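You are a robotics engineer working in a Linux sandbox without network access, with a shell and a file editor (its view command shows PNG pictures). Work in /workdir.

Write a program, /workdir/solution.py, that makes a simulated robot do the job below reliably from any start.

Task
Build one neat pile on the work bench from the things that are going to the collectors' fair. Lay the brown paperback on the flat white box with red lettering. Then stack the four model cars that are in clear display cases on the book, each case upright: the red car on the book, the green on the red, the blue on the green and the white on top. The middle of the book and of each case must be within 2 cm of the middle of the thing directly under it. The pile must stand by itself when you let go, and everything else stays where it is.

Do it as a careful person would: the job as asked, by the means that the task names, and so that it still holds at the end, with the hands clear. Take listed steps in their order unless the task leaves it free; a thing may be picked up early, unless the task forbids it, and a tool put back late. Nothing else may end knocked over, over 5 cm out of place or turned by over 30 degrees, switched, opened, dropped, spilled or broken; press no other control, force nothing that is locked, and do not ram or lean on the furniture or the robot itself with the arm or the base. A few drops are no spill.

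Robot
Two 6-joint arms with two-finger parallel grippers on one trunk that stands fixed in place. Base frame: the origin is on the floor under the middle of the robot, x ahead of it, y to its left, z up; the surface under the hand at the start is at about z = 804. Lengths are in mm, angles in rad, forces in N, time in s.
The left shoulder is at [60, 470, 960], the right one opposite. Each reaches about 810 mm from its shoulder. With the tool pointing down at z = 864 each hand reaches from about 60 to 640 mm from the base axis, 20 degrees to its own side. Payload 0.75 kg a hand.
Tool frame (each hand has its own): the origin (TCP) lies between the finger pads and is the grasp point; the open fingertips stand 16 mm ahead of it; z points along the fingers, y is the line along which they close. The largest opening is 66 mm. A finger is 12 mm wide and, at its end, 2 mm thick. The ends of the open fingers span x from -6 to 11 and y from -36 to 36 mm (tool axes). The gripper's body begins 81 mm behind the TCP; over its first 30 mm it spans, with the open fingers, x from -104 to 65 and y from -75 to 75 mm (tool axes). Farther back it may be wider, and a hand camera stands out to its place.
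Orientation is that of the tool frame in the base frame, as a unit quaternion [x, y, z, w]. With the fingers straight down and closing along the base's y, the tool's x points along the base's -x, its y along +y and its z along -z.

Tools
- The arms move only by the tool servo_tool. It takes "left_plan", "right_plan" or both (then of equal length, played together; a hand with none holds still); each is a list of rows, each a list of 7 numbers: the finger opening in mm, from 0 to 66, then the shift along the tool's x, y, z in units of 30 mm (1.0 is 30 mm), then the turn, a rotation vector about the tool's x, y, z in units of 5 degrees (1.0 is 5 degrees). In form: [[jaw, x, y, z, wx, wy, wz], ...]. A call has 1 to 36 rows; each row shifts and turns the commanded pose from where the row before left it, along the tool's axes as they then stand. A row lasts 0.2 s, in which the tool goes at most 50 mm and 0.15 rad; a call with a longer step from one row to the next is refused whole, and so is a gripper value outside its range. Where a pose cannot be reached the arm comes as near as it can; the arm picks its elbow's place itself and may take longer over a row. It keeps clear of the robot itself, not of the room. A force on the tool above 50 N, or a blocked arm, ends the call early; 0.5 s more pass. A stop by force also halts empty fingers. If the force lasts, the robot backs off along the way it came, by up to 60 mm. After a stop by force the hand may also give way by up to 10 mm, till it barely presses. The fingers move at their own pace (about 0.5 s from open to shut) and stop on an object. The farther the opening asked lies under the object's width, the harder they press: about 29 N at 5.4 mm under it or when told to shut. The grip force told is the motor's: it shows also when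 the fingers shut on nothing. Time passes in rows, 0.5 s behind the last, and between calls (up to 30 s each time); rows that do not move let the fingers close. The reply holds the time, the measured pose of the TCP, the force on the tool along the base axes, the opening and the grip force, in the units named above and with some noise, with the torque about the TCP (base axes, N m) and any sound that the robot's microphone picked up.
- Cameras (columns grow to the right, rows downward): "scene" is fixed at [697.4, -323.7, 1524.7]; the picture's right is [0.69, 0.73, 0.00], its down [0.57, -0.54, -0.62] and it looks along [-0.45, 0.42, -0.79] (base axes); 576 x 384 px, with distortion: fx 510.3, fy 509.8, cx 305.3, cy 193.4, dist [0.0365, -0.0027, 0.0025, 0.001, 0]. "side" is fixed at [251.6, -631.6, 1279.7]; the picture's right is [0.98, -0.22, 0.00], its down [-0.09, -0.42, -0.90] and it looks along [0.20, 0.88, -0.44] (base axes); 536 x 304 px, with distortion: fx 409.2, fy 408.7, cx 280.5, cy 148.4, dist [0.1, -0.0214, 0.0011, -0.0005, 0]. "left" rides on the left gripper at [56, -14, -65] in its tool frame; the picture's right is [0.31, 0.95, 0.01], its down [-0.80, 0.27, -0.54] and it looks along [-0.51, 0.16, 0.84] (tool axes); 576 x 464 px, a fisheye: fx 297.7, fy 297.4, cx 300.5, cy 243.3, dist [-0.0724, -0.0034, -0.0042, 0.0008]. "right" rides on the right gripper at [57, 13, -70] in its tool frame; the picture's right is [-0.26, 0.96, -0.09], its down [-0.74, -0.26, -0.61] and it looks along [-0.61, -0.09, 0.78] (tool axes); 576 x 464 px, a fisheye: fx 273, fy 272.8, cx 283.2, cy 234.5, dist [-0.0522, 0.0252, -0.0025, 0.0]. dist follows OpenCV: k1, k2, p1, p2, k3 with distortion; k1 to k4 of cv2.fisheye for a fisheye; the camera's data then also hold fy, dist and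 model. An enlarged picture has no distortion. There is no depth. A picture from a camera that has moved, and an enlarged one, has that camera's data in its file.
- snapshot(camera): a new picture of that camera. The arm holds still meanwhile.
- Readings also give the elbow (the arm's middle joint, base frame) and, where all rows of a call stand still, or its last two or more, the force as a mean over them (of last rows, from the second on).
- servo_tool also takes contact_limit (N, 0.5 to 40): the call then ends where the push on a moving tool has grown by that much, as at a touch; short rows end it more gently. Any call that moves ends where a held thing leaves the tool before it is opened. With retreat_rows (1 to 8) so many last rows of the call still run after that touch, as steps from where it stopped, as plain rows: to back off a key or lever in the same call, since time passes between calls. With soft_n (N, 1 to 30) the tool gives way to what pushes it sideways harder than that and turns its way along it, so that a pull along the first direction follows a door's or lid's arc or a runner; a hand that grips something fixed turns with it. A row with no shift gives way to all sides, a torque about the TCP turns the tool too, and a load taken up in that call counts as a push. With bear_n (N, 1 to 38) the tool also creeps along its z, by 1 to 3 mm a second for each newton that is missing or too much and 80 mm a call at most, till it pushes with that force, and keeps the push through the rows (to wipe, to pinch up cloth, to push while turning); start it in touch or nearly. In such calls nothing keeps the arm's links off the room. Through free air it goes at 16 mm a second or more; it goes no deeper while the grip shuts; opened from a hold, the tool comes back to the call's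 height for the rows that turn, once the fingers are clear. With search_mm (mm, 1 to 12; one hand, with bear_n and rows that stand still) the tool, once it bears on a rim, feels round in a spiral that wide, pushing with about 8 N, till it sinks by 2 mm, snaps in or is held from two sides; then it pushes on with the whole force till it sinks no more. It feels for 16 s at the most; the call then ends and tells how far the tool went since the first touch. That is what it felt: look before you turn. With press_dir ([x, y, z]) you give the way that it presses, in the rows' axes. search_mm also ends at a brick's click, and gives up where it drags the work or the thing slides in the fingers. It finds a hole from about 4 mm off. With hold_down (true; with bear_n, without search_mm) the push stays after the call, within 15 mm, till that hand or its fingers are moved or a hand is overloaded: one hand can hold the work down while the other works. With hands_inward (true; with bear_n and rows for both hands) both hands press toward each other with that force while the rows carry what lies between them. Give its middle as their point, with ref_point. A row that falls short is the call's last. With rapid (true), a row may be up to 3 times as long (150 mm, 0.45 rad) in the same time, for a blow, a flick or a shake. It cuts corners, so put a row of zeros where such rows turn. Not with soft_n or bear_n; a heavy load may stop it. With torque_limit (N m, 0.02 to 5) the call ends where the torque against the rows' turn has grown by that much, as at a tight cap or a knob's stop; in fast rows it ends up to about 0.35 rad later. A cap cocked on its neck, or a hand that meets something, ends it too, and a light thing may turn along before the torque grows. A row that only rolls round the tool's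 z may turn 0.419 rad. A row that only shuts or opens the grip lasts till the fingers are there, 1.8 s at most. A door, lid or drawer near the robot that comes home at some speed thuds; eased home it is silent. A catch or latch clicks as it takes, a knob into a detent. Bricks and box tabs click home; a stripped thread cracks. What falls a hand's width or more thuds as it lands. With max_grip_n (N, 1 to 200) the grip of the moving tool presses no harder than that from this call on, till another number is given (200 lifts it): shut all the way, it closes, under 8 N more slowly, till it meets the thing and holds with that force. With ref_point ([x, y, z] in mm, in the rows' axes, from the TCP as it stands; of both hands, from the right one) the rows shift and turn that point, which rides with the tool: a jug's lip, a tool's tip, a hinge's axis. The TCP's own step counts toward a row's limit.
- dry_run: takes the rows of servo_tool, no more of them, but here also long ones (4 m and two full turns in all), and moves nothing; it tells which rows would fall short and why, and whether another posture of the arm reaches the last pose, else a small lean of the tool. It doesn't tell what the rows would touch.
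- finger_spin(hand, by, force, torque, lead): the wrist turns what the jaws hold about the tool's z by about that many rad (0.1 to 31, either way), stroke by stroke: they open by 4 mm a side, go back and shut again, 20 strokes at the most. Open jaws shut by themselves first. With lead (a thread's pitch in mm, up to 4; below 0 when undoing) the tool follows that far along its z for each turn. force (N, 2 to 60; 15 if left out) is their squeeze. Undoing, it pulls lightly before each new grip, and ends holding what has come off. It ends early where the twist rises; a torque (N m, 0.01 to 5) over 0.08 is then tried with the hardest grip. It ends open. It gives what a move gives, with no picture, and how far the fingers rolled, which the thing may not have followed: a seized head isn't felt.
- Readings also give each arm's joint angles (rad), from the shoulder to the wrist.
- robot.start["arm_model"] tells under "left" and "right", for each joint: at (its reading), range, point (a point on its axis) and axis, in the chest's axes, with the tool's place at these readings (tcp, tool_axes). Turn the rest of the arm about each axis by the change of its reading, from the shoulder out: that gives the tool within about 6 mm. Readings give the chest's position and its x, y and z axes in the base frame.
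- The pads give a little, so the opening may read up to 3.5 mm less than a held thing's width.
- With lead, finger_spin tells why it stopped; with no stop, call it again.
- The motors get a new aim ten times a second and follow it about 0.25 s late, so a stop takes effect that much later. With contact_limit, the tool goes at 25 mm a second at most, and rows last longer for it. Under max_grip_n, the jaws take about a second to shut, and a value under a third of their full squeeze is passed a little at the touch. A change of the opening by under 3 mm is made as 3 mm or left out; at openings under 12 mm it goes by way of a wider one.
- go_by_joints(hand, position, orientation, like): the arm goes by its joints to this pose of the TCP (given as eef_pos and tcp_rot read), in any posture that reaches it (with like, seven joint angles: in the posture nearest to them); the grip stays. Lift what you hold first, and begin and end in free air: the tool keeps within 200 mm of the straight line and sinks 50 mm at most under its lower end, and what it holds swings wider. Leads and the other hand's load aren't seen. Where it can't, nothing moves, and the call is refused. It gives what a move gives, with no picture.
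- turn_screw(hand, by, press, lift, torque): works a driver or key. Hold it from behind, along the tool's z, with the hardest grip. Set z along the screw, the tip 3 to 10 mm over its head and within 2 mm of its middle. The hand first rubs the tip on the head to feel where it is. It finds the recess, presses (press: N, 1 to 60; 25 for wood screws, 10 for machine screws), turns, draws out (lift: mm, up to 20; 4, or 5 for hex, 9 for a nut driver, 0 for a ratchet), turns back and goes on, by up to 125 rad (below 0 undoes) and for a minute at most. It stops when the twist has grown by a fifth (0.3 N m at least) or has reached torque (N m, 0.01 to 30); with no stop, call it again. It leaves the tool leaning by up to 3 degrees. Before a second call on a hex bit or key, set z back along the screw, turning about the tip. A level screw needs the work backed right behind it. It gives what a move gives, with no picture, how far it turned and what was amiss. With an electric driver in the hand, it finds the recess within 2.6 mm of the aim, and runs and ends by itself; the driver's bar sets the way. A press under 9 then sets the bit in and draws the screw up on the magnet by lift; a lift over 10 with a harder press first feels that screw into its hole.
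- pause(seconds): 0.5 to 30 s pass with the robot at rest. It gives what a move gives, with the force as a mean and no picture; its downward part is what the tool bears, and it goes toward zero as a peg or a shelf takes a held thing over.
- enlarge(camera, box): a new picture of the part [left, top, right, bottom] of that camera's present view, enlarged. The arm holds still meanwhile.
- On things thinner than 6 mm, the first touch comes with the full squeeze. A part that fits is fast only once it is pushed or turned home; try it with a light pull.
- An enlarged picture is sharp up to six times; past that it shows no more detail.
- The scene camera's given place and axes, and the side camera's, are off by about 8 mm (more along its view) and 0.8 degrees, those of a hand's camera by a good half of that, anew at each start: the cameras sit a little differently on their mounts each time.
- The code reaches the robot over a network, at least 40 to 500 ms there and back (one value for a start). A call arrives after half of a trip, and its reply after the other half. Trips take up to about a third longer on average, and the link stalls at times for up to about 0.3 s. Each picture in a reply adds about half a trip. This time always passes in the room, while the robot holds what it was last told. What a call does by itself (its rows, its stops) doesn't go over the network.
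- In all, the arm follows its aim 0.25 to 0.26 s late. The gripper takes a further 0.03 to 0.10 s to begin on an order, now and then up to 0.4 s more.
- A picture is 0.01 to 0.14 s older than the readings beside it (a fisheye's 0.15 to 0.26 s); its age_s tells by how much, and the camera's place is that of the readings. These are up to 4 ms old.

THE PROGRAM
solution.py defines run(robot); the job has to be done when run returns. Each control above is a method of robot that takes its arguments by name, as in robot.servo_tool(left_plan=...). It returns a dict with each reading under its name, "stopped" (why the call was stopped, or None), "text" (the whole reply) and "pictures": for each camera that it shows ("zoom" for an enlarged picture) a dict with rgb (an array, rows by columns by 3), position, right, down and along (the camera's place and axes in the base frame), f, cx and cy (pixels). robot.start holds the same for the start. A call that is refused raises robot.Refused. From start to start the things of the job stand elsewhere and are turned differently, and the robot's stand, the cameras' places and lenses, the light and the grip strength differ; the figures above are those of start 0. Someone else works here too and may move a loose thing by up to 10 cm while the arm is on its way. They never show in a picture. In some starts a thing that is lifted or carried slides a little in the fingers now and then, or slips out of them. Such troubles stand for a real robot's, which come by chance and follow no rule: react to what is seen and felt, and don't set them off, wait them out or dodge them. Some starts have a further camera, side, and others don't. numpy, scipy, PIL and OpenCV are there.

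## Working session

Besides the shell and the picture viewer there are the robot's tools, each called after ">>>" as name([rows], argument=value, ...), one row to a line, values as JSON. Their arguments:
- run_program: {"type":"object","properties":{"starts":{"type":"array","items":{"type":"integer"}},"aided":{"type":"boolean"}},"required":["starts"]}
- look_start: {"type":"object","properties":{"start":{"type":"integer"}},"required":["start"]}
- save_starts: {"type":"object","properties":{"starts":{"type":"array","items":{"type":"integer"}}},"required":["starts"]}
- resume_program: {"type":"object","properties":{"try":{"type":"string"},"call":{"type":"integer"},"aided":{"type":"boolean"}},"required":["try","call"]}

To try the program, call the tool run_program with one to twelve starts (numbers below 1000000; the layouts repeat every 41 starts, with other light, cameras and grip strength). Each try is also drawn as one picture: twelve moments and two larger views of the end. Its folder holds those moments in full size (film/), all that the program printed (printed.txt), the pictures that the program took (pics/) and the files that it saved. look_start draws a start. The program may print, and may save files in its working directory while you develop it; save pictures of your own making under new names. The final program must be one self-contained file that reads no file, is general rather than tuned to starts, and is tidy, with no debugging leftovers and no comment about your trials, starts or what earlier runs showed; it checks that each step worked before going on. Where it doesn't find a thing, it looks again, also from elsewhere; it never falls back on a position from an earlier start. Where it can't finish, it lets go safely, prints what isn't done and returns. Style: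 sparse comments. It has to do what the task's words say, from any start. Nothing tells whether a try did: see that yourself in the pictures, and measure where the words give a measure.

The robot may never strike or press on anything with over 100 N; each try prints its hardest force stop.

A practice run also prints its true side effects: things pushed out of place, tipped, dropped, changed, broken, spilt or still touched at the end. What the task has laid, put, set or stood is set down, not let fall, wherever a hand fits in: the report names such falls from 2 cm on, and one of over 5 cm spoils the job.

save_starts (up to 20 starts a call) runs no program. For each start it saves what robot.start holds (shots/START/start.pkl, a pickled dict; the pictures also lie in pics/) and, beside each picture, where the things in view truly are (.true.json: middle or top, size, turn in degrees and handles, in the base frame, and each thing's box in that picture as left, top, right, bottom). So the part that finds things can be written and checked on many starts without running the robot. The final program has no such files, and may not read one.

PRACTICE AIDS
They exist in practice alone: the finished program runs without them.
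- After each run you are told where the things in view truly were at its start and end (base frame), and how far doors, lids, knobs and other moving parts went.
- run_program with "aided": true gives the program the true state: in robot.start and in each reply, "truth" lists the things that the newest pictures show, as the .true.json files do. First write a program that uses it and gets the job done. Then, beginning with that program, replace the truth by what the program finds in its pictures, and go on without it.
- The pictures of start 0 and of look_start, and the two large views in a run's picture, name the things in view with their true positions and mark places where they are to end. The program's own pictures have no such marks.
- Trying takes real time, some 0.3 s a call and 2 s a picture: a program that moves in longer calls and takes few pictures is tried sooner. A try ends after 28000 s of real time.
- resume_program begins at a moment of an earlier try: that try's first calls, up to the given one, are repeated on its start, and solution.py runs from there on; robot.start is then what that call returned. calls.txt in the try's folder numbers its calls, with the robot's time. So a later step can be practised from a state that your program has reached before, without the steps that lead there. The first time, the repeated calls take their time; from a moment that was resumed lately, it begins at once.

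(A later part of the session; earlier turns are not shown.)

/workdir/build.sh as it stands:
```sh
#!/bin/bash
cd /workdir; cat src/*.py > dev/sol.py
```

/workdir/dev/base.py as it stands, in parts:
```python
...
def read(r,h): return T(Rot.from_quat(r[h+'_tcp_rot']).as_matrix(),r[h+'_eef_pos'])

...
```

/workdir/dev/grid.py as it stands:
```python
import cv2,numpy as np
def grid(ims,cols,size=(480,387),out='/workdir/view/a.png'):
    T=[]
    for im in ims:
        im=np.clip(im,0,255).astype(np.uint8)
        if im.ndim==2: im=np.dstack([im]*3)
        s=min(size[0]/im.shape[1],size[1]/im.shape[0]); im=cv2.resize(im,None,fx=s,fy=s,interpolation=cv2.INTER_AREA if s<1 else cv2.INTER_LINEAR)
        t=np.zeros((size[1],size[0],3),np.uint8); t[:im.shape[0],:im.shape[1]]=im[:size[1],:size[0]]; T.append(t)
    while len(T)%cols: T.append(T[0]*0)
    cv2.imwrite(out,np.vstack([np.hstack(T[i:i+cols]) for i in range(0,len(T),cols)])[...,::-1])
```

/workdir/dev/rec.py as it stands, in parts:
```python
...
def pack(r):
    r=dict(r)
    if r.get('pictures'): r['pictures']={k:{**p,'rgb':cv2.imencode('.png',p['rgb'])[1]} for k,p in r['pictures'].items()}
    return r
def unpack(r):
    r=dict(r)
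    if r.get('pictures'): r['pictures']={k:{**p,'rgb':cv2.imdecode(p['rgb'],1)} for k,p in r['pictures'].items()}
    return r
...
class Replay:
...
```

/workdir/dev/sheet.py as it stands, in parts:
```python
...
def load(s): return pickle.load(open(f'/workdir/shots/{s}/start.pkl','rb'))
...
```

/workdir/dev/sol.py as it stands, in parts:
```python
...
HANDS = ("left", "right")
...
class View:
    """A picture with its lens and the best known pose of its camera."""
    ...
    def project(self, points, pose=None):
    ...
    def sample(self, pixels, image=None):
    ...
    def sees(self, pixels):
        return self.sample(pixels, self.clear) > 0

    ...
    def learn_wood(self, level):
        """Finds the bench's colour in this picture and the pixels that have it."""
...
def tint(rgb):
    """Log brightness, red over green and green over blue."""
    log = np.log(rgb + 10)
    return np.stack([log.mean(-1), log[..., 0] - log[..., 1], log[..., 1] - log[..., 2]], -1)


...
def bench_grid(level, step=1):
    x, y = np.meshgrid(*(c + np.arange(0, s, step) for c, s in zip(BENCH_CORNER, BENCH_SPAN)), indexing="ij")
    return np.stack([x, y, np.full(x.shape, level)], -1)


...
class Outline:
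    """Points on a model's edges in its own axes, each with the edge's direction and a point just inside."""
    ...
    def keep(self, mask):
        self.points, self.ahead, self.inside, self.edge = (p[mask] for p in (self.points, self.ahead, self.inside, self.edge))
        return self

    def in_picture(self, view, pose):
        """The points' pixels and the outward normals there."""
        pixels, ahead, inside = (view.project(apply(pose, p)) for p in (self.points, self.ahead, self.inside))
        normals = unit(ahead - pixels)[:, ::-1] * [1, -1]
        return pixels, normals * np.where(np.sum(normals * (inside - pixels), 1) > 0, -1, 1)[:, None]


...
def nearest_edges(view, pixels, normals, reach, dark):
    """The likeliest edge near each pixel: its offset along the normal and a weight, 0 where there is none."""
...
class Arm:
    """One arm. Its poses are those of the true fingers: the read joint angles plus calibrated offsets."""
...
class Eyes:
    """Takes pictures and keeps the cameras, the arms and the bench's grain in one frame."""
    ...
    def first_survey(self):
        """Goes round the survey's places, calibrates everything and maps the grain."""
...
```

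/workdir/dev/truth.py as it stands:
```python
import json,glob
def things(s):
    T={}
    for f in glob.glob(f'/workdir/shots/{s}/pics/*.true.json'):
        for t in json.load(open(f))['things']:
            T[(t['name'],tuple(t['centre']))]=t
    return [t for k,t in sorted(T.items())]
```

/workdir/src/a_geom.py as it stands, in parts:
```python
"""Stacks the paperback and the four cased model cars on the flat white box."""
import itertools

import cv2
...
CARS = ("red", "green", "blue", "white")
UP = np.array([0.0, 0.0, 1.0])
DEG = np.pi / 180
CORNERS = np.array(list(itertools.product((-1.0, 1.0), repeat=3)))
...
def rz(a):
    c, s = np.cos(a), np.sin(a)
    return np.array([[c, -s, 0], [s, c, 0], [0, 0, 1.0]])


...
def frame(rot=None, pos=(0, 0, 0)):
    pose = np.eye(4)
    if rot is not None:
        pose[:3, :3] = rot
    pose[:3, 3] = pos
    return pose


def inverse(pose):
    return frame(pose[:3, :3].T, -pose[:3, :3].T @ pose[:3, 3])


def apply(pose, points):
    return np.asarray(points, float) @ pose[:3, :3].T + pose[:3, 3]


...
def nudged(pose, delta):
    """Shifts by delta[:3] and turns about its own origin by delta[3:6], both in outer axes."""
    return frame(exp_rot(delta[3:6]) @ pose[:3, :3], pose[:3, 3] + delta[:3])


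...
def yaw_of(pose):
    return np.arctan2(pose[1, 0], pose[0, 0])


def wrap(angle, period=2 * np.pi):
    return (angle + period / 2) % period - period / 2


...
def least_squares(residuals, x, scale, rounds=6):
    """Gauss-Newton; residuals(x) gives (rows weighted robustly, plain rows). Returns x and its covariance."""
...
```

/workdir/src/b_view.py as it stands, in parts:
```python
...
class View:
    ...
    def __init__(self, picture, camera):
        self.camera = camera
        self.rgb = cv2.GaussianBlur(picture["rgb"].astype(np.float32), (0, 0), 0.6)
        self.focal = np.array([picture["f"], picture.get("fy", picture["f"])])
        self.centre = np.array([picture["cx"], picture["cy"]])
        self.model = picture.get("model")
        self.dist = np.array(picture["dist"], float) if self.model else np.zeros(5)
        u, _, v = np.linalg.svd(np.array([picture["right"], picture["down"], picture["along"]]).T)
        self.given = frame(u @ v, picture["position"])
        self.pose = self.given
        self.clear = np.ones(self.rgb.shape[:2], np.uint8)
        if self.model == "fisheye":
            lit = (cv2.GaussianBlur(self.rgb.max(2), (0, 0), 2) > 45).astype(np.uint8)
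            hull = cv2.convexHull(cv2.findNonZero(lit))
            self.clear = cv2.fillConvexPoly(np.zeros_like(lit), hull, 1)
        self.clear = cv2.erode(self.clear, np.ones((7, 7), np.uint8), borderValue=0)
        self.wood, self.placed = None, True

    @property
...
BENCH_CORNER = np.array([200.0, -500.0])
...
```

```bash
cd /workdir; mkdir -p cache; cat > dev/cache.py <<'E'
import sys,time,glob; sys.path.insert(0,'/workdir/dev')
from sol import *
from rec import *
def make(d):
    r=Replay(d); arms=[Arm(r,h) for h in HANDS]; e=Eyes(r,arms); V=e.first_survey()
    pics=[x[2]['pictures'] for x in r.log[1:r.n+1] if x[2].get('pictures')]
    out=[(pack({'pictures':unpack({'pictures':p})['pictures']}),v.camera,v.pose,np.packbits(v.clear)) for p,v in zip(pics,V)]
    pickle.dump((e.level,out),open('/workdir/cache/%s.pkl'%d.split('start')[-1],'wb'))
def views(s):
    level,out=pickle.load(open(f'/workdir/cache/{s}.pkl','rb')); V=[]
    for p,cam,pose,clear in out:
        v=View(list(unpack(p)['pictures'].values())[0],cam); v.pose=pose; v.clear=np.unpackbits(clear)[:v.clear.size].reshape(v.clear.shape); v.learn_wood(level); V.append(v)
    return level,V
def starts(): return sorted(int(f.split('/')[-1][:-4]) for f in glob.glob('/workdir/cache/*.pkl'))
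if __name__=='__main__':
    for d in sys.argv[1:]: make(d)
E
ls -d runs/009_* | xargs -P2 -n6 env OMP_NUM_THREADS=1 OPENBLAS_NUM_THREADS=1 python3 dev/cache.py; cat > dev/t_maps.py <<'E'
import sys,time; sys.path.insert(0,'/workdir/dev')
from cache import *
from grid import grid
def overhead(V,z,f):
    P=bench_grid(z,2); tot=0; W=0
    for v in V:
        px=v.project(P); d=P-v.eye; r=np.linalg.norm(d,axis=-1)
        w=v.sees(px)*np.minimum(v.focal[0]/r,1.2)*(d[...,2]/r)**2
        x=v.sample(px,f(v)); tot=tot+x*(w[...,None] if x.ndim==3 else w); W=W+w
    return tot/((W[...,None] if x.ndim==3 else W)+0.02)
ims=[]
for s in map(int,sys.argv[1:]):
    z,V=views(s)
    ims+=[overhead(V,z+4,lambda v:v.rgb),overhead(V,z+4,lambda v:np.clip((-v.tint[...,0]-0.4)/0.6,0,1))*255,
      overhead(V,z+30,lambda v:np.clip(-v.tint[...,2]/v.tone[2]*2-0.4,0,1).astype('f')*np.clip(v.tint[...,0]*5+0.7,0,1))*255,
      overhead(V,z+72,lambda v:np.clip(v.tint*[200,600,400]+128,0,255).astype('f'))]
grid([i[::-1,::-1] for i in ims],4,(480,260))
E
python3 dev/t_maps.py 1 2 16 23 33 40
```

```text
(no output)
```

View /workdir/view/a.png

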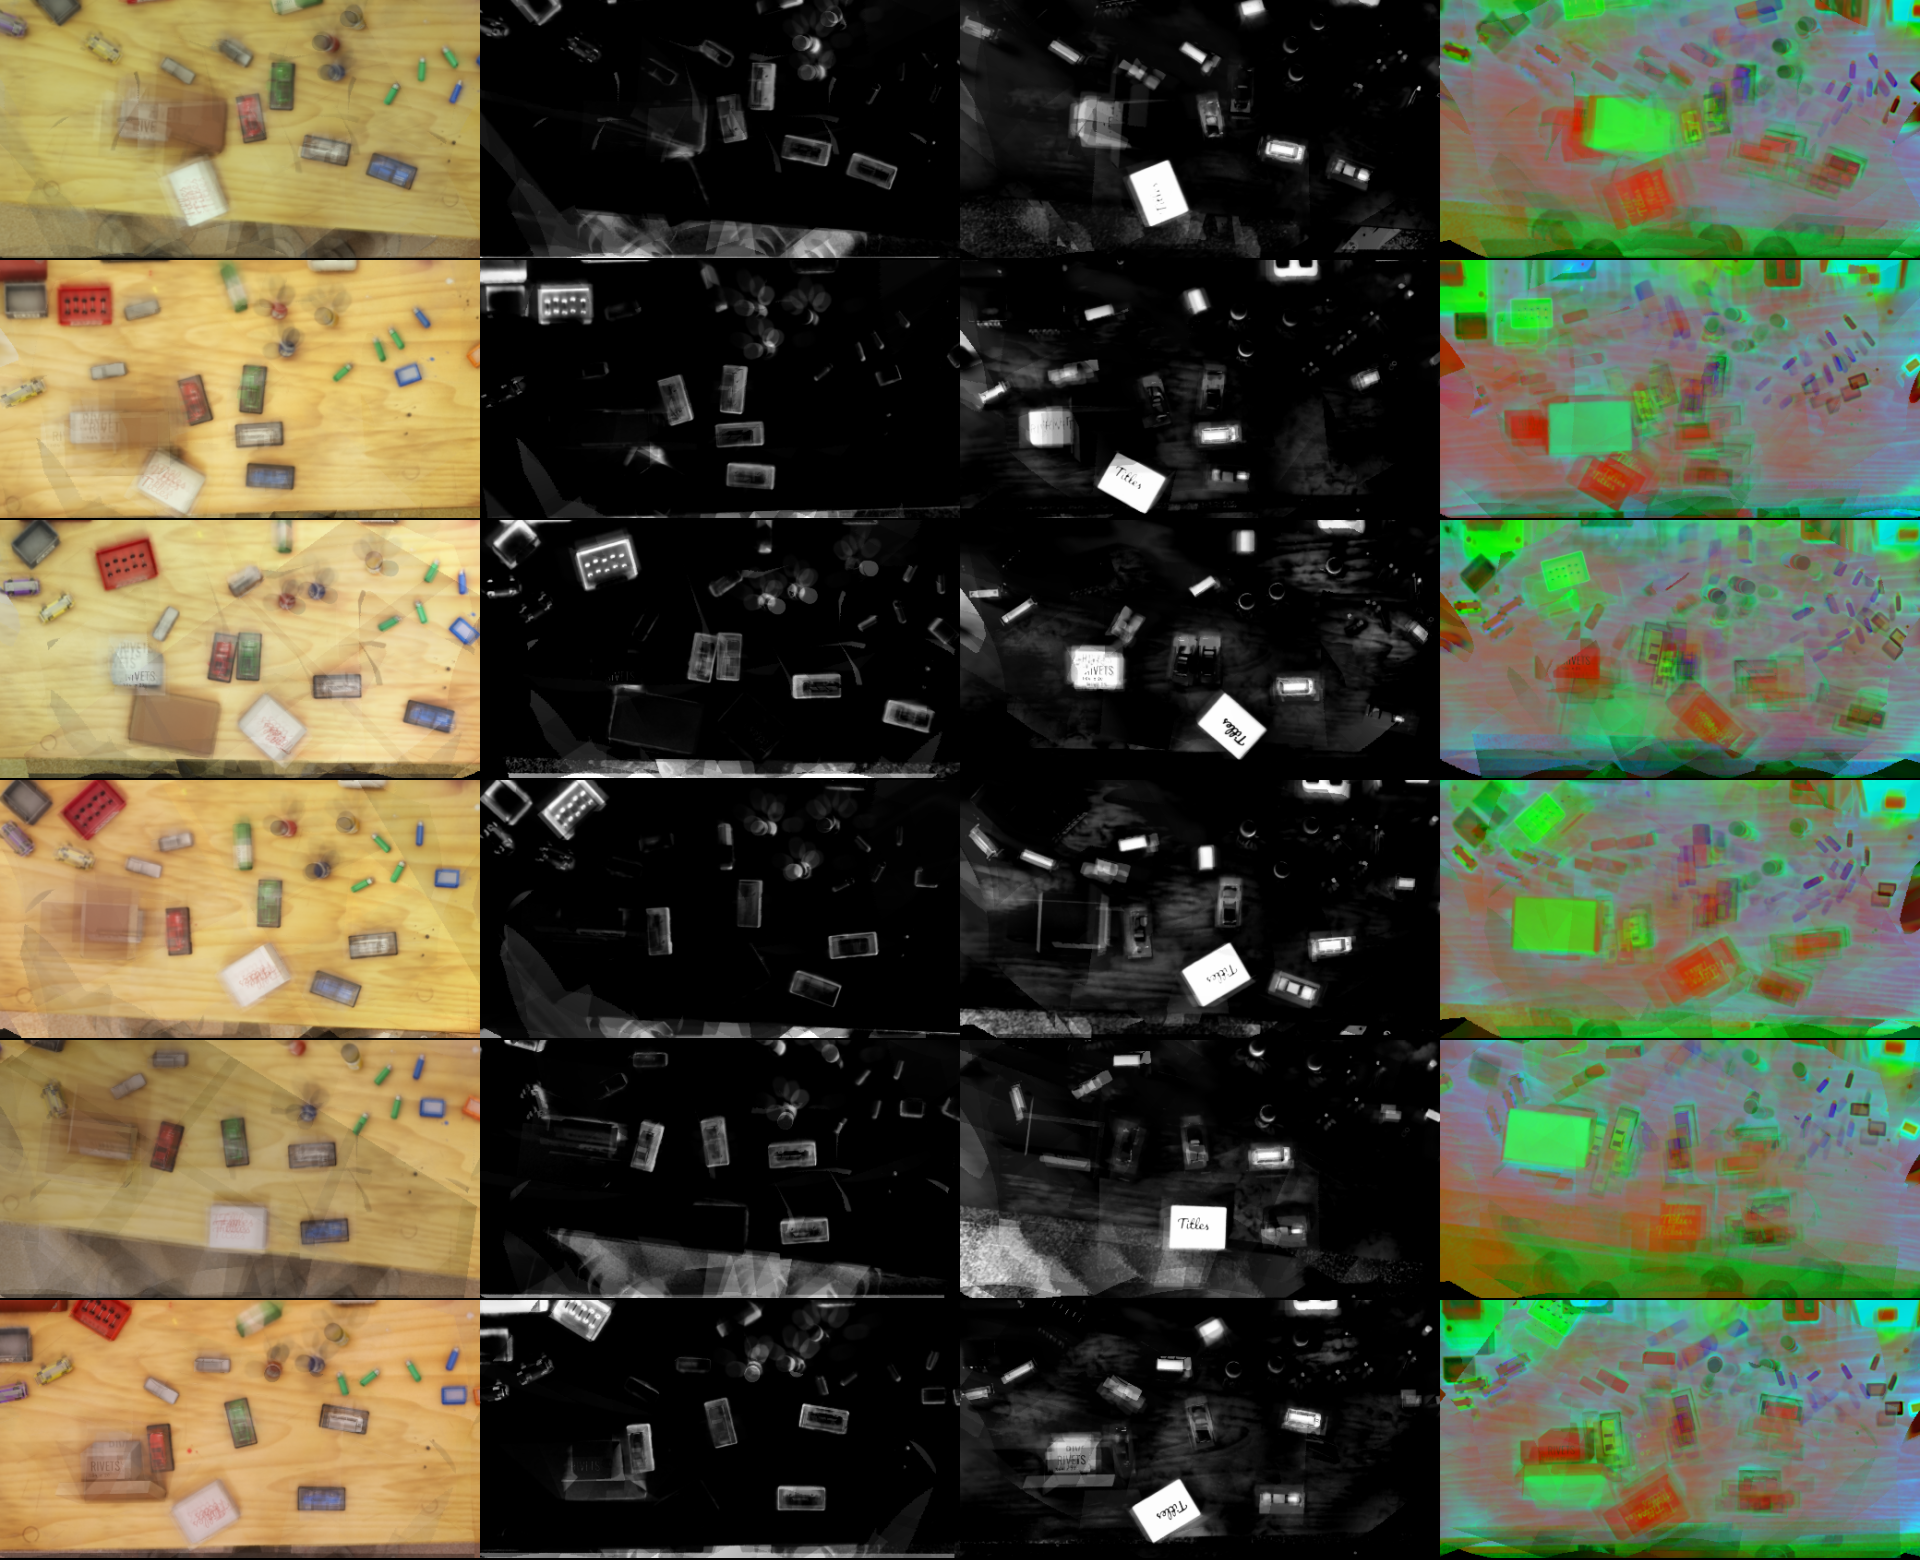

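```bash
cd /workdir; cat > dev/t_col.py <<'E'
import sys; sys.path.insert(0,'/workdir/dev')
from cache import *
from truth import things
np.set_printoptions(precision=2,suppress=True,linewidth=200)
A={}
for s in starts():
    z,V=views(s); T=things(s); dz=z-[t for t in T if t['name']=='document box'][0]['foot_top_z'][0]
    for t in T:
        n=t['name']
        if n=='paperback' and t['foot_top_z'][1]-t['foot_top_z'][0]<30: P=np.array([[i,j,t['foot_top_z'][1]+dz] for i in(-25,0,25) for j in(-25,0,25)])+[*t['centre'][:2],0]
        else: continue
        for v in V:
            px=v.project(P); ok=v.sees(px)
            if ok.sum()>4 and np.linalg.norm(v.eye[:2]-P[4,:2])<(300 if v.camera!='scene' else 2000): A.setdefault(s,[]).append(np.median(v.sample(px[ok],v.tint),0))
    if s in A: print(s,np.round(A[s],2).tolist())
E
python3 dev/t_col.py | sed 's/0000*[0-9]*//g; s/9999[0-9]*//g'
```

```text
2 [[-0.33, 0.14, -0.05], [-0.18, 0.0, -0.18], [-0.43, 0.18, 0.01], [-0.34, 0.11, -0.02], [-0.25, 0.07, -0.05]]
14 [[-0.4, 0.18, 0.01], [-0.12, 0.03, -0.10], [-0.27, 0.1, -0.02], [-0.37, 0.14, 0.00], [-0.27, 0.10, -0.00]]
16 [[-0.27, -0.01, -0.27], [-0.5, 0.2, 0.03], [-0.38, 0.15, -0.01], [-0.28, 0.07, -0.03], [-0.43, 0.20, -0.03], [-0.31, 0.28, -0.00]]
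23 [[-0.40, 0.18, -0.31], [-0.14, 0.05, -0.21], [-0.25, 0.15, -0.20], [-0.23, 0.15, -0.21], [-0.23, 0.14, -0.18]]
27 [[-0.46, 0.15, -0.18], [-0.4, 0.14, -0.14], [-0.46, 0.18, -0.11], [-0.43, 0.15, -0.15], [-0.34, 0.15, -0.07], [-0.34, 0.14, -0.09]]
33 [[-0.43, 0.23, -0.07], [-0.28, 0.18, -0.03], [-0.27, 0.17, -0.09]]
35 [[-0.23, 0.15, -0.14], [-0.37, 0.23, 0.00], [-0.27, 0.15, -0.05], [-0.34, 0.23, -0.00], [-0.31, 0.21, -0.03]]
```

```bash
cd /workdir; cat > src/e_things.py <<'E'
# ---------------------------------------------------------------- things

class Thing:
    """A cuboid of the job: x is its length and z its top's normal. The edges that show best are those of its slab."""

    def __init__(self, name, pose):
        self.name, self.pose, self.cased = name, pose, name in CARS
        size, slab, rise = {"box": ((120, 90, 30), (119, 89, 26), 0), "book": ((178, 112, 22), (178, 110.5, 21), 0)}.get(
            name, ((102, 50, 47), (101.3, 49.5, 5.5), -19.3))
        self.half, self.slab, self.rise = np.array(size) / 2, np.array(slab) / 2, rise

    def at(self, pose):
        other = copy.copy(self)
        other.pose = pose
        return other

    @property
    def centre(self):
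        return self.pose[:3, 3]

    @property
    def top(self):
        return self.centre[2] + np.abs(self.pose[2, :3]) @ self.half

    @property
    def corners(self):
        return apply(self.pose, CORNERS * self.half)

    def distance(self, points):
        """Signed distance of the points from the thing."""
        out = np.abs((points - self.centre) @ self.pose[:3, :3]) - self.half
        return np.linalg.norm(np.maximum(out, 0), axis=-1) + np.minimum(out.max(-1), 0)

    def hides(self, eye, points):
        a, b = ((p - self.centre) @ self.pose[:3, :3] for p in (eye, points))
        ends = (np.array([-self.half, self.half])[:, None] - a) / np.where(np.abs(b - a) < 1e-6, 1e-6, b - a)
        return np.maximum(ends.min(0).max(1), 0) < np.minimum(ends.max(0).min(1), 0.99)

    def outline(self, view, others=(), spacing=4):
        """The slab's edges that the view can show."""
        middle = self.rise * UP
        eye, edges = apply(inverse(self.pose), view.eye) - middle, []
        for a in range(3):
            b, c = (a + 1) % 3, (a + 2) % 3
            for s, t in itertools.product((-1, 1), repeat=2):
                facing = int(s * eye[b] > self.slab[b]) + int(t * eye[c] > self.slab[c])
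                if facing == 1 or (facing == 2 and a != 2 and not self.cased):
                    spot, along = np.zeros(3), np.eye(3)[a] * self.slab[a]
                    spot[b], spot[c] = s * self.slab[b], t * self.slab[c]
                    edges.append((middle + spot - along, middle + spot + along, -spot))
        outline = Outline(edges, spacing, 2.5)
        points = apply(self.pose, outline.points)
        shown = view.sees(view.project(points))
        for other in others:
            if other.name != self.name:
                solid = other.at(other.pose @ frame(pos=(other.rise + 6 * other.cased) * UP))
                solid.half = other.slab + 6 * other.cased * UP
                shown &= ~solid.hides(view.eye, points)
        return outline.keep(shown)


def sharpness(view, point):
    """Pixels to a millimetre at the point."""
    return view.focal[0] / np.linalg.norm(view.eye - point)


def spread_of(shift, rise, tilt, turn):
    return np.diag([shift, shift, rise, tilt * DEG, tilt * DEG, turn * DEG])


def fit_edges(thing, views, spread, others=(), reaches=(6, 4, 2.5, 1.5), resize=0.0):
    """Draws the thing onto the edges in the views, within the spread (columns: ways it may move).
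    Returns the fitted thing and the share of its outline that then lies on an edge."""
    views = [v for v in views if v.placed and sharpness(v, thing.centre) > 0.55]
    count = spread.shape[1]
    x, fitted, share = np.zeros(count + 2), thing, 0.0
    for reach in reaches:
        found = []
        for view in views:
            outline = fitted.outline(view, others)
            if len(outline.points) > 8:
                pixels, normals = outline.in_picture(view, fitted.pose)
                scale = sharpness(view, fitted.centre)
                offsets, weights = nearest_edges(view, pixels, normals, int(np.clip(reach * scale, 2, 24)), thing.cased)
                found.append((view, outline.points / np.r_[1 + resize * x[count:], 1], pixels + normals * offsets[:, None],
                              normals / max(1, scale * 0.7), weights))
        if sum((weights > 0).sum() for *_, weights in found) < 15:
            return thing, 0.0

        def misses(x):
            pose, size = nudged(thing.pose, spread @ x[:count]), np.r_[1 + resize * x[count:], 1]
            return np.concatenate([np.sum((view.project(apply(pose, points * size)) - pixels) * normals, 1)
                                   for view, points, pixels, normals, _ in found])

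        weights = np.concatenate([weights for *_, weights in found])
        x, _ = least_squares(lambda x: (misses(x) * weights * 6 / (1.5 + reach), 2 * x), x, np.ones(len(x)), 4)
        fitted, size = thing.at(nudged(thing.pose, spread @ x[:count])), np.r_[1 + resize * x[count:], 1]
        fitted.half, fitted.slab = thing.half * size, thing.slab * size
        share = np.mean((np.abs(misses(x)) < 1.2) & (weights > 0))
    return fitted, share


def evolve(merit, count, rng, rounds=14, size=1500):
    """Looks for the best of merit(x) with x about normally distributed."""
    tries = rng.normal(size=(3 * size, count))
    for width in np.geomspace(0.3, 0.01, rounds):
        best = tries[np.argsort(-merit(tries))[:size // 15]]
        mixed = best[rng.integers(len(best), size=(3, size))]
        tries = np.r_[best, mixed[0] + 0.7 * (mixed[1] - mixed[2]) * rng.random((size, 1))
                      + width * rng.normal(size=(size, count)) * rng.random((size, 1))]
    return best[0]


def all_nudged(pose, deltas):
    poses = np.tile(pose, (len(deltas), 1, 1))
    poses[:, :3, :3] = Rotation.from_rotvec(deltas[:, 3:]).as_matrix() @ pose[:3, :3]
    poses[:, :3, 3] += deltas[:, :3]
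    return poses


# ---------------------------------------------------------------- finding things in many views

def ramp(value, low, high):
    return np.clip((value - low) / (high - low), 0, 1).astype(np.float32)


def blackness(view):
    return ramp(-view.tint[..., 0], 0.4, 1.0)


def whiteness(view):
    return ramp(-view.tint[..., 2] / view.tone[2], 0.25, 0.7) * ramp(view.tint[..., 0], -0.14, 0.06)


def redness(view):
    return ramp(view.tint[..., 1], 0.12, 0.35) * ramp(-view.tint[..., 2] / view.tone[2], 0.1, 0.5)


def brownness(view):
    light, red, yellow = view.tint.transpose(2, 0, 1)
    return ramp(red - 0.25 * light - 0.5 * yellow, 0.05, 0.2) * (np.abs(red - 0.2) < 0.26) * (np.abs(light + 0.47) < 0.45)


def paints(view):
    """How much each pixel has of the cars' four colours."""
    light, red, yellow = view.tint.transpose(2, 0, 1)
    red, yellow = red + 0.75 * view.tone[1], yellow + 0.85 * view.tone[2]
    return np.dstack([ramp(red, 0.35, 0.6) * (yellow < 0.4), ramp(-red, 0.1, 0.25) * ramp(yellow, 0.1, 0.25),
                      ramp(-yellow, 0.12, 0.3) * (red < 0.1), 0.7 * whiteness(view) * (np.hypot(red, yellow) < 0.22)])


def blend(views, points, feature):
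    """The feature's mean over the views at the points; near and steep views count most."""
    total, weights = 0, 0.02
    for view in views:
        if feature not in view.features:
            view.features[feature] = np.atleast_3d(feature(view)).astype(np.float32)
        image, pixels, ray = view.features[feature], view.project(points), points - view.eye
        span = np.linalg.norm(ray, axis=-1)
        weight = view.sees(pixels) * np.minimum(view.focal[0] / span, 1.2) * (0.1 + (ray[..., 2] / span) ** 2)
        total = total + view.sample(pixels, image) * weight[..., None]
        weights = weights + weight[..., None]
    return total / weights


def rectangles(image, half, rim, count):
    """The likeliest bright rectangles in a picture of the bench at 2 mm a pixel: (contrast, x, y, yaw)."""
    reach = int(np.hypot(*half) / 2) + 5
    grid = np.stack(np.mgrid[-reach:reach + 1, -reach:reach + 1], -1) * 2.0
    yaws, scores = np.arange(0, np.pi, 4 * DEG), []
    for yaw in yaws:
        out = (np.abs(grid @ rz(yaw)[:2, :2]) - half).max(-1)
        inner, outer = ramp(-out, -1, 1) * ramp(out, -rim - 1, -rim + 1), ramp(out, 0, 2) * ramp(-out, -7, -5)
        scores.append(cv2.filter2D(image.astype(np.float32), -1, inner / inner.sum() - outer / outer.sum()))
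    best, which, found = np.max(scores, 0), np.argmax(scores, 0), []
    for _ in range(count):
        i, j = np.unravel_index(np.argmax(best), best.shape)
        found.append((best[i, j], *(BENCH_CORNER + [2 * i, 2 * j]), yaws[which[i, j]]))
        cv2.circle(best, (int(j), int(i)), int(half[1] * 0.75), -1.0, -1)
    return found


def lattice(half, step):
    return np.stack(np.meshgrid(*(np.linspace(-h, h, int(2 * h / step) + 1) for h in half)), -1).reshape(-1, 3)


def paint_of(case, views):
    return blend(views, apply(case.pose, lattice((32, 8, 0), 4) - 2 * UP), paints).mean(0)


def find_cases(views, level, others):
    """The cases that stand upright on the bench, by their cars' colours."""
    dark, found = blend(views, bench_grid(level + 4, 2), blackness)[..., 0], {}
    for contrast, x, y, yaw in rectangles(dark, np.array([50.5, 24.8]), 6, 7):
        case = Thing(CARS[0], frame(rz(yaw), (x, y, level + 23.5)))
        shown = [v for v in views if not any(o.hides(v.eye, case.centre[None])[0] for o in others if not o.cased)]
        paint = paint_of(case, shown or views)
        case.name = CARS[np.argmax(paint)]
        case, share = fit_edges(case, views, spread_of(4, 0.3, 0, 4), others, resize=0.02)
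        case.merit = contrast * share * min(paint.max(), 0.3)
        if contrast > 0.1 and share > 0.4 and paint.max() > 0.08 and case.merit > getattr(found.get(case.name), "merit", 0):
            found[case.name] = case
    return found


def find_box(views, level, others):
    white = blend(views, bench_grid(level + 30, 2), whiteness)[..., 0]
    for contrast, x, y, yaw in rectangles(white, np.array([60, 45]), 14, 3):
        box, share = fit_edges(Thing("box", frame(rz(yaw), (x, y, level + 15))), views, spread_of(4, 0.7, 0, 4), others,
                               resize=0.02)
        letters = blend(views, apply(box.pose, lattice((36, 14, 0), 1.5) + box.half[2] * UP), redness).mean()
        if contrast > 0.25 and share > 0.4 and letters > 0.015:
            return box
    return None


def find_book(views, level):
    """Searches the space over the bench for the brown cover, which may lie tilted."""
    step, heights = 4, np.arange(14, 135, 6)
    brown = np.dstack([blend(views, bench_grid(level + h, step), brownness)[..., 0] for h in heights])
    mass = ndimage.uniform_filter(brown, (20, 20, 1)).max(2)
    cover = Thing("book", np.eye(4))
    half = cover.slab * [1, 1, 0]
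    rim = np.array([p for p in lattice(half, 11) if np.any(np.abs(p[:2]) > half[:2] - 1)])
    outward = np.sign(rim) * (np.abs(rim) > half - 1)
    probes = np.r_[rim - 5 * outward, rim * 0.6, rim + 5 * outward]
    signs = np.repeat([1, 0.5, -1], len(rim)) / len(rim)
    spread, rng, best = np.diag([25, 25, 22, 20 * DEG, 20 * DEG, 35 * DEG]), np.random.default_rng(0), (None, 0.4)
    for _ in range(2):
        i, j = np.unravel_index(np.argmax(mass), mass.shape)
        mass[max(i - 25, 0):i + 25, max(j - 25, 0):j + 25] = 0
        for yaw in (0, np.pi / 2):
            seed = frame(rz(yaw), (*(BENCH_CORNER + [step * i, step * j]), level + 60))

            def merit(tries):
                poses = all_nudged(seed, tries @ spread)
                points = probes @ poses[:, :3, :3].transpose(0, 2, 1) + poses[:, None, :3, 3]
                cells = (points - [*BENCH_CORNER, level + heights[0]]) / [step, step, 6]
                return ndimage.map_coordinates(brown, cells.transpose(2, 0, 1), order=1) @ signs

            pose = nudged(seed, spread @ evolve(merit, 6, rng, size=900))
            book, share = fit_edges(cover.at(pose @ frame(pos=-cover.slab[2] * UP)), views, spread_of(6, 8, 5, 4),
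                                    reaches=(9, 6, 4, 2.5, 1.5), resize=0.02)
            if share > best[1] and blend(views, apply(book.pose, rim * 0.7 + cover.slab[2] * UP), brownness).mean() > 0.35:
                best = book, share
        if best[1] > 0.55:
            break
    return best[0]


E
python3 - <<'E'
p='/workdir/src/a_geom.py'; s=open(p).read()
s=s.replace('import itertools\n','import copy\nimport itertools\n')
open(p,'w').write(s)
p='/workdir/src/b_view.py'; s=open(p).read()
s=s.replace("self.wood, self.placed = None, True\n","self.wood, self.placed, self.features = None, True, {}\n")
open(p,'w').write(s)
E
./build.sh; cat > dev/t_det.py <<'E'
import sys,time; sys.path.insert(0,'/workdir/dev')
from cache import *
from truth import things
np.set_printoptions(precision=1,suppress=True,linewidth=200)
for s in map(int,sys.argv[1:]):
    z,V=views(s); T=things(s); t0=time.time()
    book=find_book(V,z); t1=time.time(); O=[book] if book else []; box=find_box(V,z,O); O+=[box] if box else []; C=find_cases(V,z,O)
    print(s,'time %.1f %.1f'%(t1-t0,time.time()-t1),len(C),book is not None,box is not None)
    for t in O+[C[c] for c in CARS if c in C]:
        n={'book':'paperback','box':'document box'}.get(t.name,'cased model car')
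        tr=min((x for x in T if x['name']==n),key=lambda x:np.linalg.norm(t.centre-x['centre']))
        _,sh=fit_edges(t,V,spread_of(1,1,0,1),O,reaches=(1.5,))
        print('   %-5s'%t.name,t.centre-tr['centre'],'yaw %.1f'%wrap(yaw_of(t.pose)/DEG-tr['yaw'],90),t.half*2,'tilt %.1f'%(np.arccos(min(1,t.pose[2,2]))/DEG),'share %.2f'%sh,(paint_of(t,V)*100).round() if t.cased else '')
    pickle.dump(O+list(C.values()),open(f'/workdir/cache/things{s}.pk','wb'))
E
export OMP_NUM_THREADS=1 OPENBLAS_NUM_THREADS=1; python3 dev/t_det.py 1 2 4 5 11 14 > /tmp/a & python3 dev/t_det.py 16 23 27 33 35 40 > /tmp/b; wait; cat /tmp/a /tmp/b
```

```text
1 time 1.3 1.5 4 True True
   book  [ 8.4  2.1 -5.2] yaw 0.3 [176.6 111.9  22. ] tilt 23.7 share 0.87 
   box   [ 8.7  2.6 -4.3] yaw 0.2 [120.5  90.9  30. ] tilt 0.0 share 0.94 
   red   [ 8.5  3.1 -4.1] yaw -0.4 [102.   50.2  47. ] tilt 0.0 share 0.85 [46.  0.  0. 11.]
   green [ 7.7  3.2 -4.1] yaw 0.2 [102.   50.1  47. ] tilt 0.0 share 0.81 [ 0. 54.  0.  1.]
   blue  [ 7.9  4.2 -4.1] yaw 0.5 [101.8  49.9  47. ] tilt 0.0 share 0.88 [ 0.  0. 71.  9.]
   white [ 7.7  3.9 -4.1] yaw 0.6 [101.9  49.9  47. ] tilt 0.0 share 0.75 [ 0.  0.  0. 48.]
2 time 1.3 1.4 4 True True
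   book  [-1.8  1.1 -2.3] yaw 20.5 [178.  112.3  22. ] tilt 0.3 share 0.87 
   box   [-3.4  0.6 -2.3] yaw 1.0 [121.3  91.6  30. ] tilt 0.0 share 0.95 
   red   [-2.   1.4 -1.9] yaw 0.3 [102.4  50.   47. ] tilt 0.0 share 0.89 [44.  0.  0.  4.]
   green [-0.4  1.8 -1.8] yaw 0.6 [102.7  50.2  47. ] tilt 0.0 share 0.84 [ 0. 37.  0.  9.]
   blue  [-0.9  0.3 -2.1] yaw 0.1 [102.3  50.6  47. ] tilt 0.0 share 0.93 [ 0.  0. 47. 16.]
   white [-0.6  0.2 -1.8] yaw 0.4 [102.3  50.2  47. ] tilt 0.0 share 0.78 [ 0.  0.  0. 54.]
4 time 1.2 1.4 4 True True
   book  [-4.2  3.4 -4.3] yaw 0.2 [179.1 113.5  22. ] tilt 18.6 share 0.92 
   box   [-3.2  1.5 -4. ] yaw 0.6 [122.4  91.7  30. ] tilt 0.0 share 0.92 
   red   [-3.2  2.3 -4.6] yaw 0.0 [102.6  48.3  47. ] tilt 0.0 share 0.85 [23.  0.  0.  7.]
   green [-1.   2.4 -4.2] yaw -0.1 [102.6  50.5  47. ] tilt 0.0 share 0.88 [ 0. 49.  0.  3.]
   blue  [-0.1 -0.7 -4.2] yaw 0.0 [103.1  50.1  47. ] tilt 0.0 share 0.87 [ 0.  0. 48. 21.]
   white [-0.7  0.7 -4.2] yaw 0.7 [103.   50.3  47. ] tilt 0.0 share 0.76 [ 0.  0.  0. 48.]
5 time 1.8 1.5 4 True True
   book  [ 4.3  6.  -2.9] yaw 0.7 [178.5 112.7  22. ] tilt 4.7 share 0.88 
   box   [ 4.4  3.2 -2.2] yaw 0.2 [121.4  91.7  30. ] tilt 0.0 share 0.93 
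   red   [ 5.1  5.7 -3. ] yaw 0.1 [102.7  50.2  47. ] tilt 0.0 share 0.86 [31.  0.  0.  1.]
   green [ 5.6  4.1 -2.9] yaw 0.2 [102.7  50.4  47. ] tilt 0.0 share 0.88 [ 0. 29.  0. 15.]
   blue  [ 5.1  2.2 -2.8] yaw 0.2 [102.8  50.2  47. ] tilt 0.0 share 0.92 [ 0.  0. 45. 16.]
   white [ 6.2  4.1 -3.2] yaw 0.6 [102.7  50.1  47. ] tilt 0.0 share 0.73 [ 0.  0.  0. 39.]
11 time 1.6 1.5 4 False True
   box   [-0.5 -0.7 -2.5] yaw -0.7 [121.2  91.1  30. ] tilt 0.0 share 0.94 
   red   [-0.3 -2.5 -2. ] yaw -0.0 [102.1  49.8  47. ] tilt 0.0 share 0.95 [47.  0.  0.  4.]
   green [-0.4 -1.8 -2. ] yaw -0.9 [102.7  50.4  47. ] tilt 0.0 share 0.82 [ 0. 33.  0. 12.]
   blue  [-3.3 -1.2 -2. ] yaw -0.8 [102.5  50.2  47. ] tilt 0.0 share 0.94 [ 0.  0. 60. 16.]
   white [-1.8 -2.3 -2.1] yaw -0.4 [102.2  50.2  47. ] tilt 0.0 share 0.82 [ 0.  0.  0. 43.]
14 time 1.3 1.5 4 True True
   book  [ 7.5 -2.1 -2.4] yaw -0.5 [178.8 112.8  22. ] tilt 0.1 share 0.88 
   box   [ 3.8 -3.7 -2.1] yaw -0.5 [121.5  91.7  30. ] tilt 0.0 share 0.83 
   red   [ 5.8 -3.9 -2.7] yaw -0.6 [102.8  50.2  47. ] tilt 0.0 share 0.92 [28.  0.  0.  3.]
   green [ 5.7 -5.4 -2.7] yaw -0.1 [102.6  50.1  47. ] tilt 0.0 share 0.77 [ 0. 30.  0.  2.]
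   blue  [ 2.9 -4.  -2.9] yaw -0.4 [102.5  50.2  47. ] tilt 0.0 share 0.82 [ 0.  0. 44. 16.]
   white [ 4.6 -4.8 -2.7] yaw -0.3 [102.4  50.2  47. ] tilt 0.0 share 0.81 [ 0.  0.  0. 52.]
16 time 1.4 1.7 4 True True
   book  [ 5.5  1.3 -2.1] yaw 1.3 [178.4 111.9  22. ] tilt 0.3 share 0.83 
   box   [ 3.7  1.2 -2. ] yaw 0.4 [121.2  91.3  30. ] tilt 0.0 share 0.86 
   red   [ 4.3  0.8 -2. ] yaw -0.2 [102.3  50.3  47. ] tilt 0.0 share 0.75 [34.  0.  0.  9.]
   green [ 4.8  0.6 -1.9] yaw -0.3 [102.2  50.4  47. ] tilt 0.0 share 0.75 [ 0. 37.  0. 10.]
   blue  [ 4.4  1.1 -1.8] yaw 0.1 [101.9  49.8  47. ] tilt 0.0 share 0.93 [ 0.  0. 71.  9.]
   white [ 4.3  1.1 -1.9] yaw 0.4 [102.5  49.8  47. ] tilt 0.0 share 0.75 [ 0.  0.  0. 45.]
23 time 1.2 1.5 2 True True
   book  [7.7 1.4 0.8] yaw -0.0 [178.3 112.2  22. ] tilt 0.1 share 0.92 
   box   [6.1 1.8 0.5] yaw -0.3 [121.7  91.7  30. ] tilt 0.0 share 0.89 
   red   [6.8 1.6 1.2] yaw -0.3 [102.   49.8  47. ] tilt 0.0 share 0.90 [50.  0.  0.  5.]
   white [6.5 0.3 1. ] yaw 0.4 [102.7  50.1  47. ] tilt 0.0 share 0.79 [ 0.  0.  0. 53.]
27 time 1.3 1.4 4 True True
   book  [ 7.6 -5.9 -2. ] yaw -0.5 [178.6 113.3  22. ] tilt 0.5 share 0.86 
   box   [ 5.7 -4.3 -2.3] yaw -0.5 [121.9  91.6  30. ] tilt 0.0 share 0.88 
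   red   [ 6.1 -7.1 -1.9] yaw -0.8 [102.4  49.7  47. ] tilt 0.0 share 0.84 [45.  0.  0.  5.]
   green [ 4.8 -6.8 -1.8] yaw -0.2 [102.2  50.4  47. ] tilt 0.0 share 0.85 [ 0. 39.  0.  9.]
   blue  [ 1.5 -5.2 -2.2] yaw -0.4 [102.7  50.   47. ] tilt 0.0 share 0.90 [ 0.  0. 65. 13.]
   white [ 1.4 -6.6 -2.1] yaw -0.5 [102.6  49.5  47. ] tilt 0.0 share 0.70 [ 0.  0.  0. 43.]
33 time 1.5 1.6 4 True True
   book  [-2.6  1.  -4.5] yaw -0.1 [177.8 111.4  22. ] tilt 0.2 share 0.90 
   box   [-4.2  2.1 -4.3] yaw -0.1 [120.9  91.4  30. ] tilt 0.0 share 0.88 
   red   [-4.3  1.8 -4.7] yaw -0.1 [102.2  49.8  47. ] tilt 0.0 share 0.90 [57.  0.  0.  2.]
   green [-4.3  1.5 -4.7] yaw -0.0 [101.9  50.2  47. ] tilt 0.0 share 0.84 [ 0. 41.  0. 11.]
   blue  [-4.9  2.3 -4.7] yaw 0.2 [102.1  50.   47. ] tilt 0.0 share 0.88 [ 0.  0. 59. 17.]
   white [-4.9  1.6 -4.8] yaw -0.5 [101.9  50.1  47. ] tilt 0.0 share 0.70 [ 0.  0.  0. 42.]
35 time 1.4 1.6 4 True True
   book  [-3.4  6.9 -8. ] yaw 0.1 [178.9 112.7  22. ] tilt 0.3 share 0.87 
   box   [-1.5  4.7 -7.5] yaw 0.3 [121.5  91.3  30. ] tilt 0.0 share 0.88 
   red   [-1.5  6.4 -7.9] yaw 0.3 [102.4  50.6  47. ] tilt 0.0 share 0.88 [40.  0.  0.  9.]
   green [ 0.6  5.1 -7.8] yaw 1.0 [102.4  50.3  47. ] tilt 0.0 share 0.89 [ 0. 42.  0.  3.]
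   blue  [ 1.9  3.1 -7.7] yaw 0.2 [102.3  50.4  47. ] tilt 0.0 share 0.87 [ 0.  0. 58. 14.]
   white [ 1.3  4.  -7.6] yaw 0.5 [102.5  50.1  47. ] tilt 0.0 share 0.70 [ 0.  0.  0. 52.]
40 time 1.9 1.5 3 True True
   book  [3.8 1.6 0.1] yaw 0.2 [178.  113.1  22. ] tilt 51.1 share 0.88 
   box   [3.8 2.1 0.7] yaw 0.1 [121.3  91.2  30. ] tilt 0.0 share 0.93 
   red   [4.  2.2 0.2] yaw -0.1 [102.2  49.8  47. ] tilt 0.0 share 0.85 [53.  0.  0.  2.]
   blue  [3.3 0.5 0. ] yaw -0.6 [102.9  50.   47. ] tilt 0.0 share 0.89 [ 0.  0. 66. 14.]
   white [ 2.9  0.4 -0. ] yaw -0.5 [102.5  50.   47. ] tilt 0.0 share 0.82 [ 0.  0.  0. 44.]
```

```bash
cd /workdir; cat > dev/t_dbg.py <<'E'
import sys,time; sys.path.insert(0,'/workdir/dev')
from cache import *
from grid import grid
np.set_printoptions(precision=2,suppress=True,linewidth=200)
ims=[]
for s in (23,40):
    z,V=views(s); dark=blend(V, bench_grid(z + 4, 2), blackness)[..., 0]; ims.append(dark*400)
    print(np.array(rectangles(dark,np.array([50.5,24.8]),6,9)))
z,V=views(11)
for h in (30,60,90): ims.append(blend(V, bench_grid(z + h, 2), brownness)[..., 0]*255)
ims.append(blend(V, bench_grid(z + 60, 2), lambda v:v.rgb))
grid([i[::-1,::-1] for i in ims],3,(520,280))
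E
python3 dev/t_dbg.py
```

```text
[[   0.31  200.   -184.      1.61]
 [   0.27  400.   -270.      1.68]
 [   0.26  430.    150.      0.07]
 [   0.23  670.    354.      0.77]
 [   0.23  200.   -146.      1.61]
 [   0.22  202.   -220.      1.61]
 [   0.2   714.    304.      0.77]
 [   0.19  744.    336.      0.84]
 [   0.19  492.    -46.      3.07]]
[[   0.47  758.    442.      1.61]
 [   0.36  758.    480.      1.61]
 [   0.33  200.    -16.      1.61]
 [   0.33  502.   -206.      1.4 ]
 [   0.33  438.    190.      0.14]
 [   0.31  330.   -158.      1.54]
 [   0.28  758.    518.      1.61]
 [   0.28  758.    404.      1.61]
 [   0.27  200.     22.      1.61]]
```

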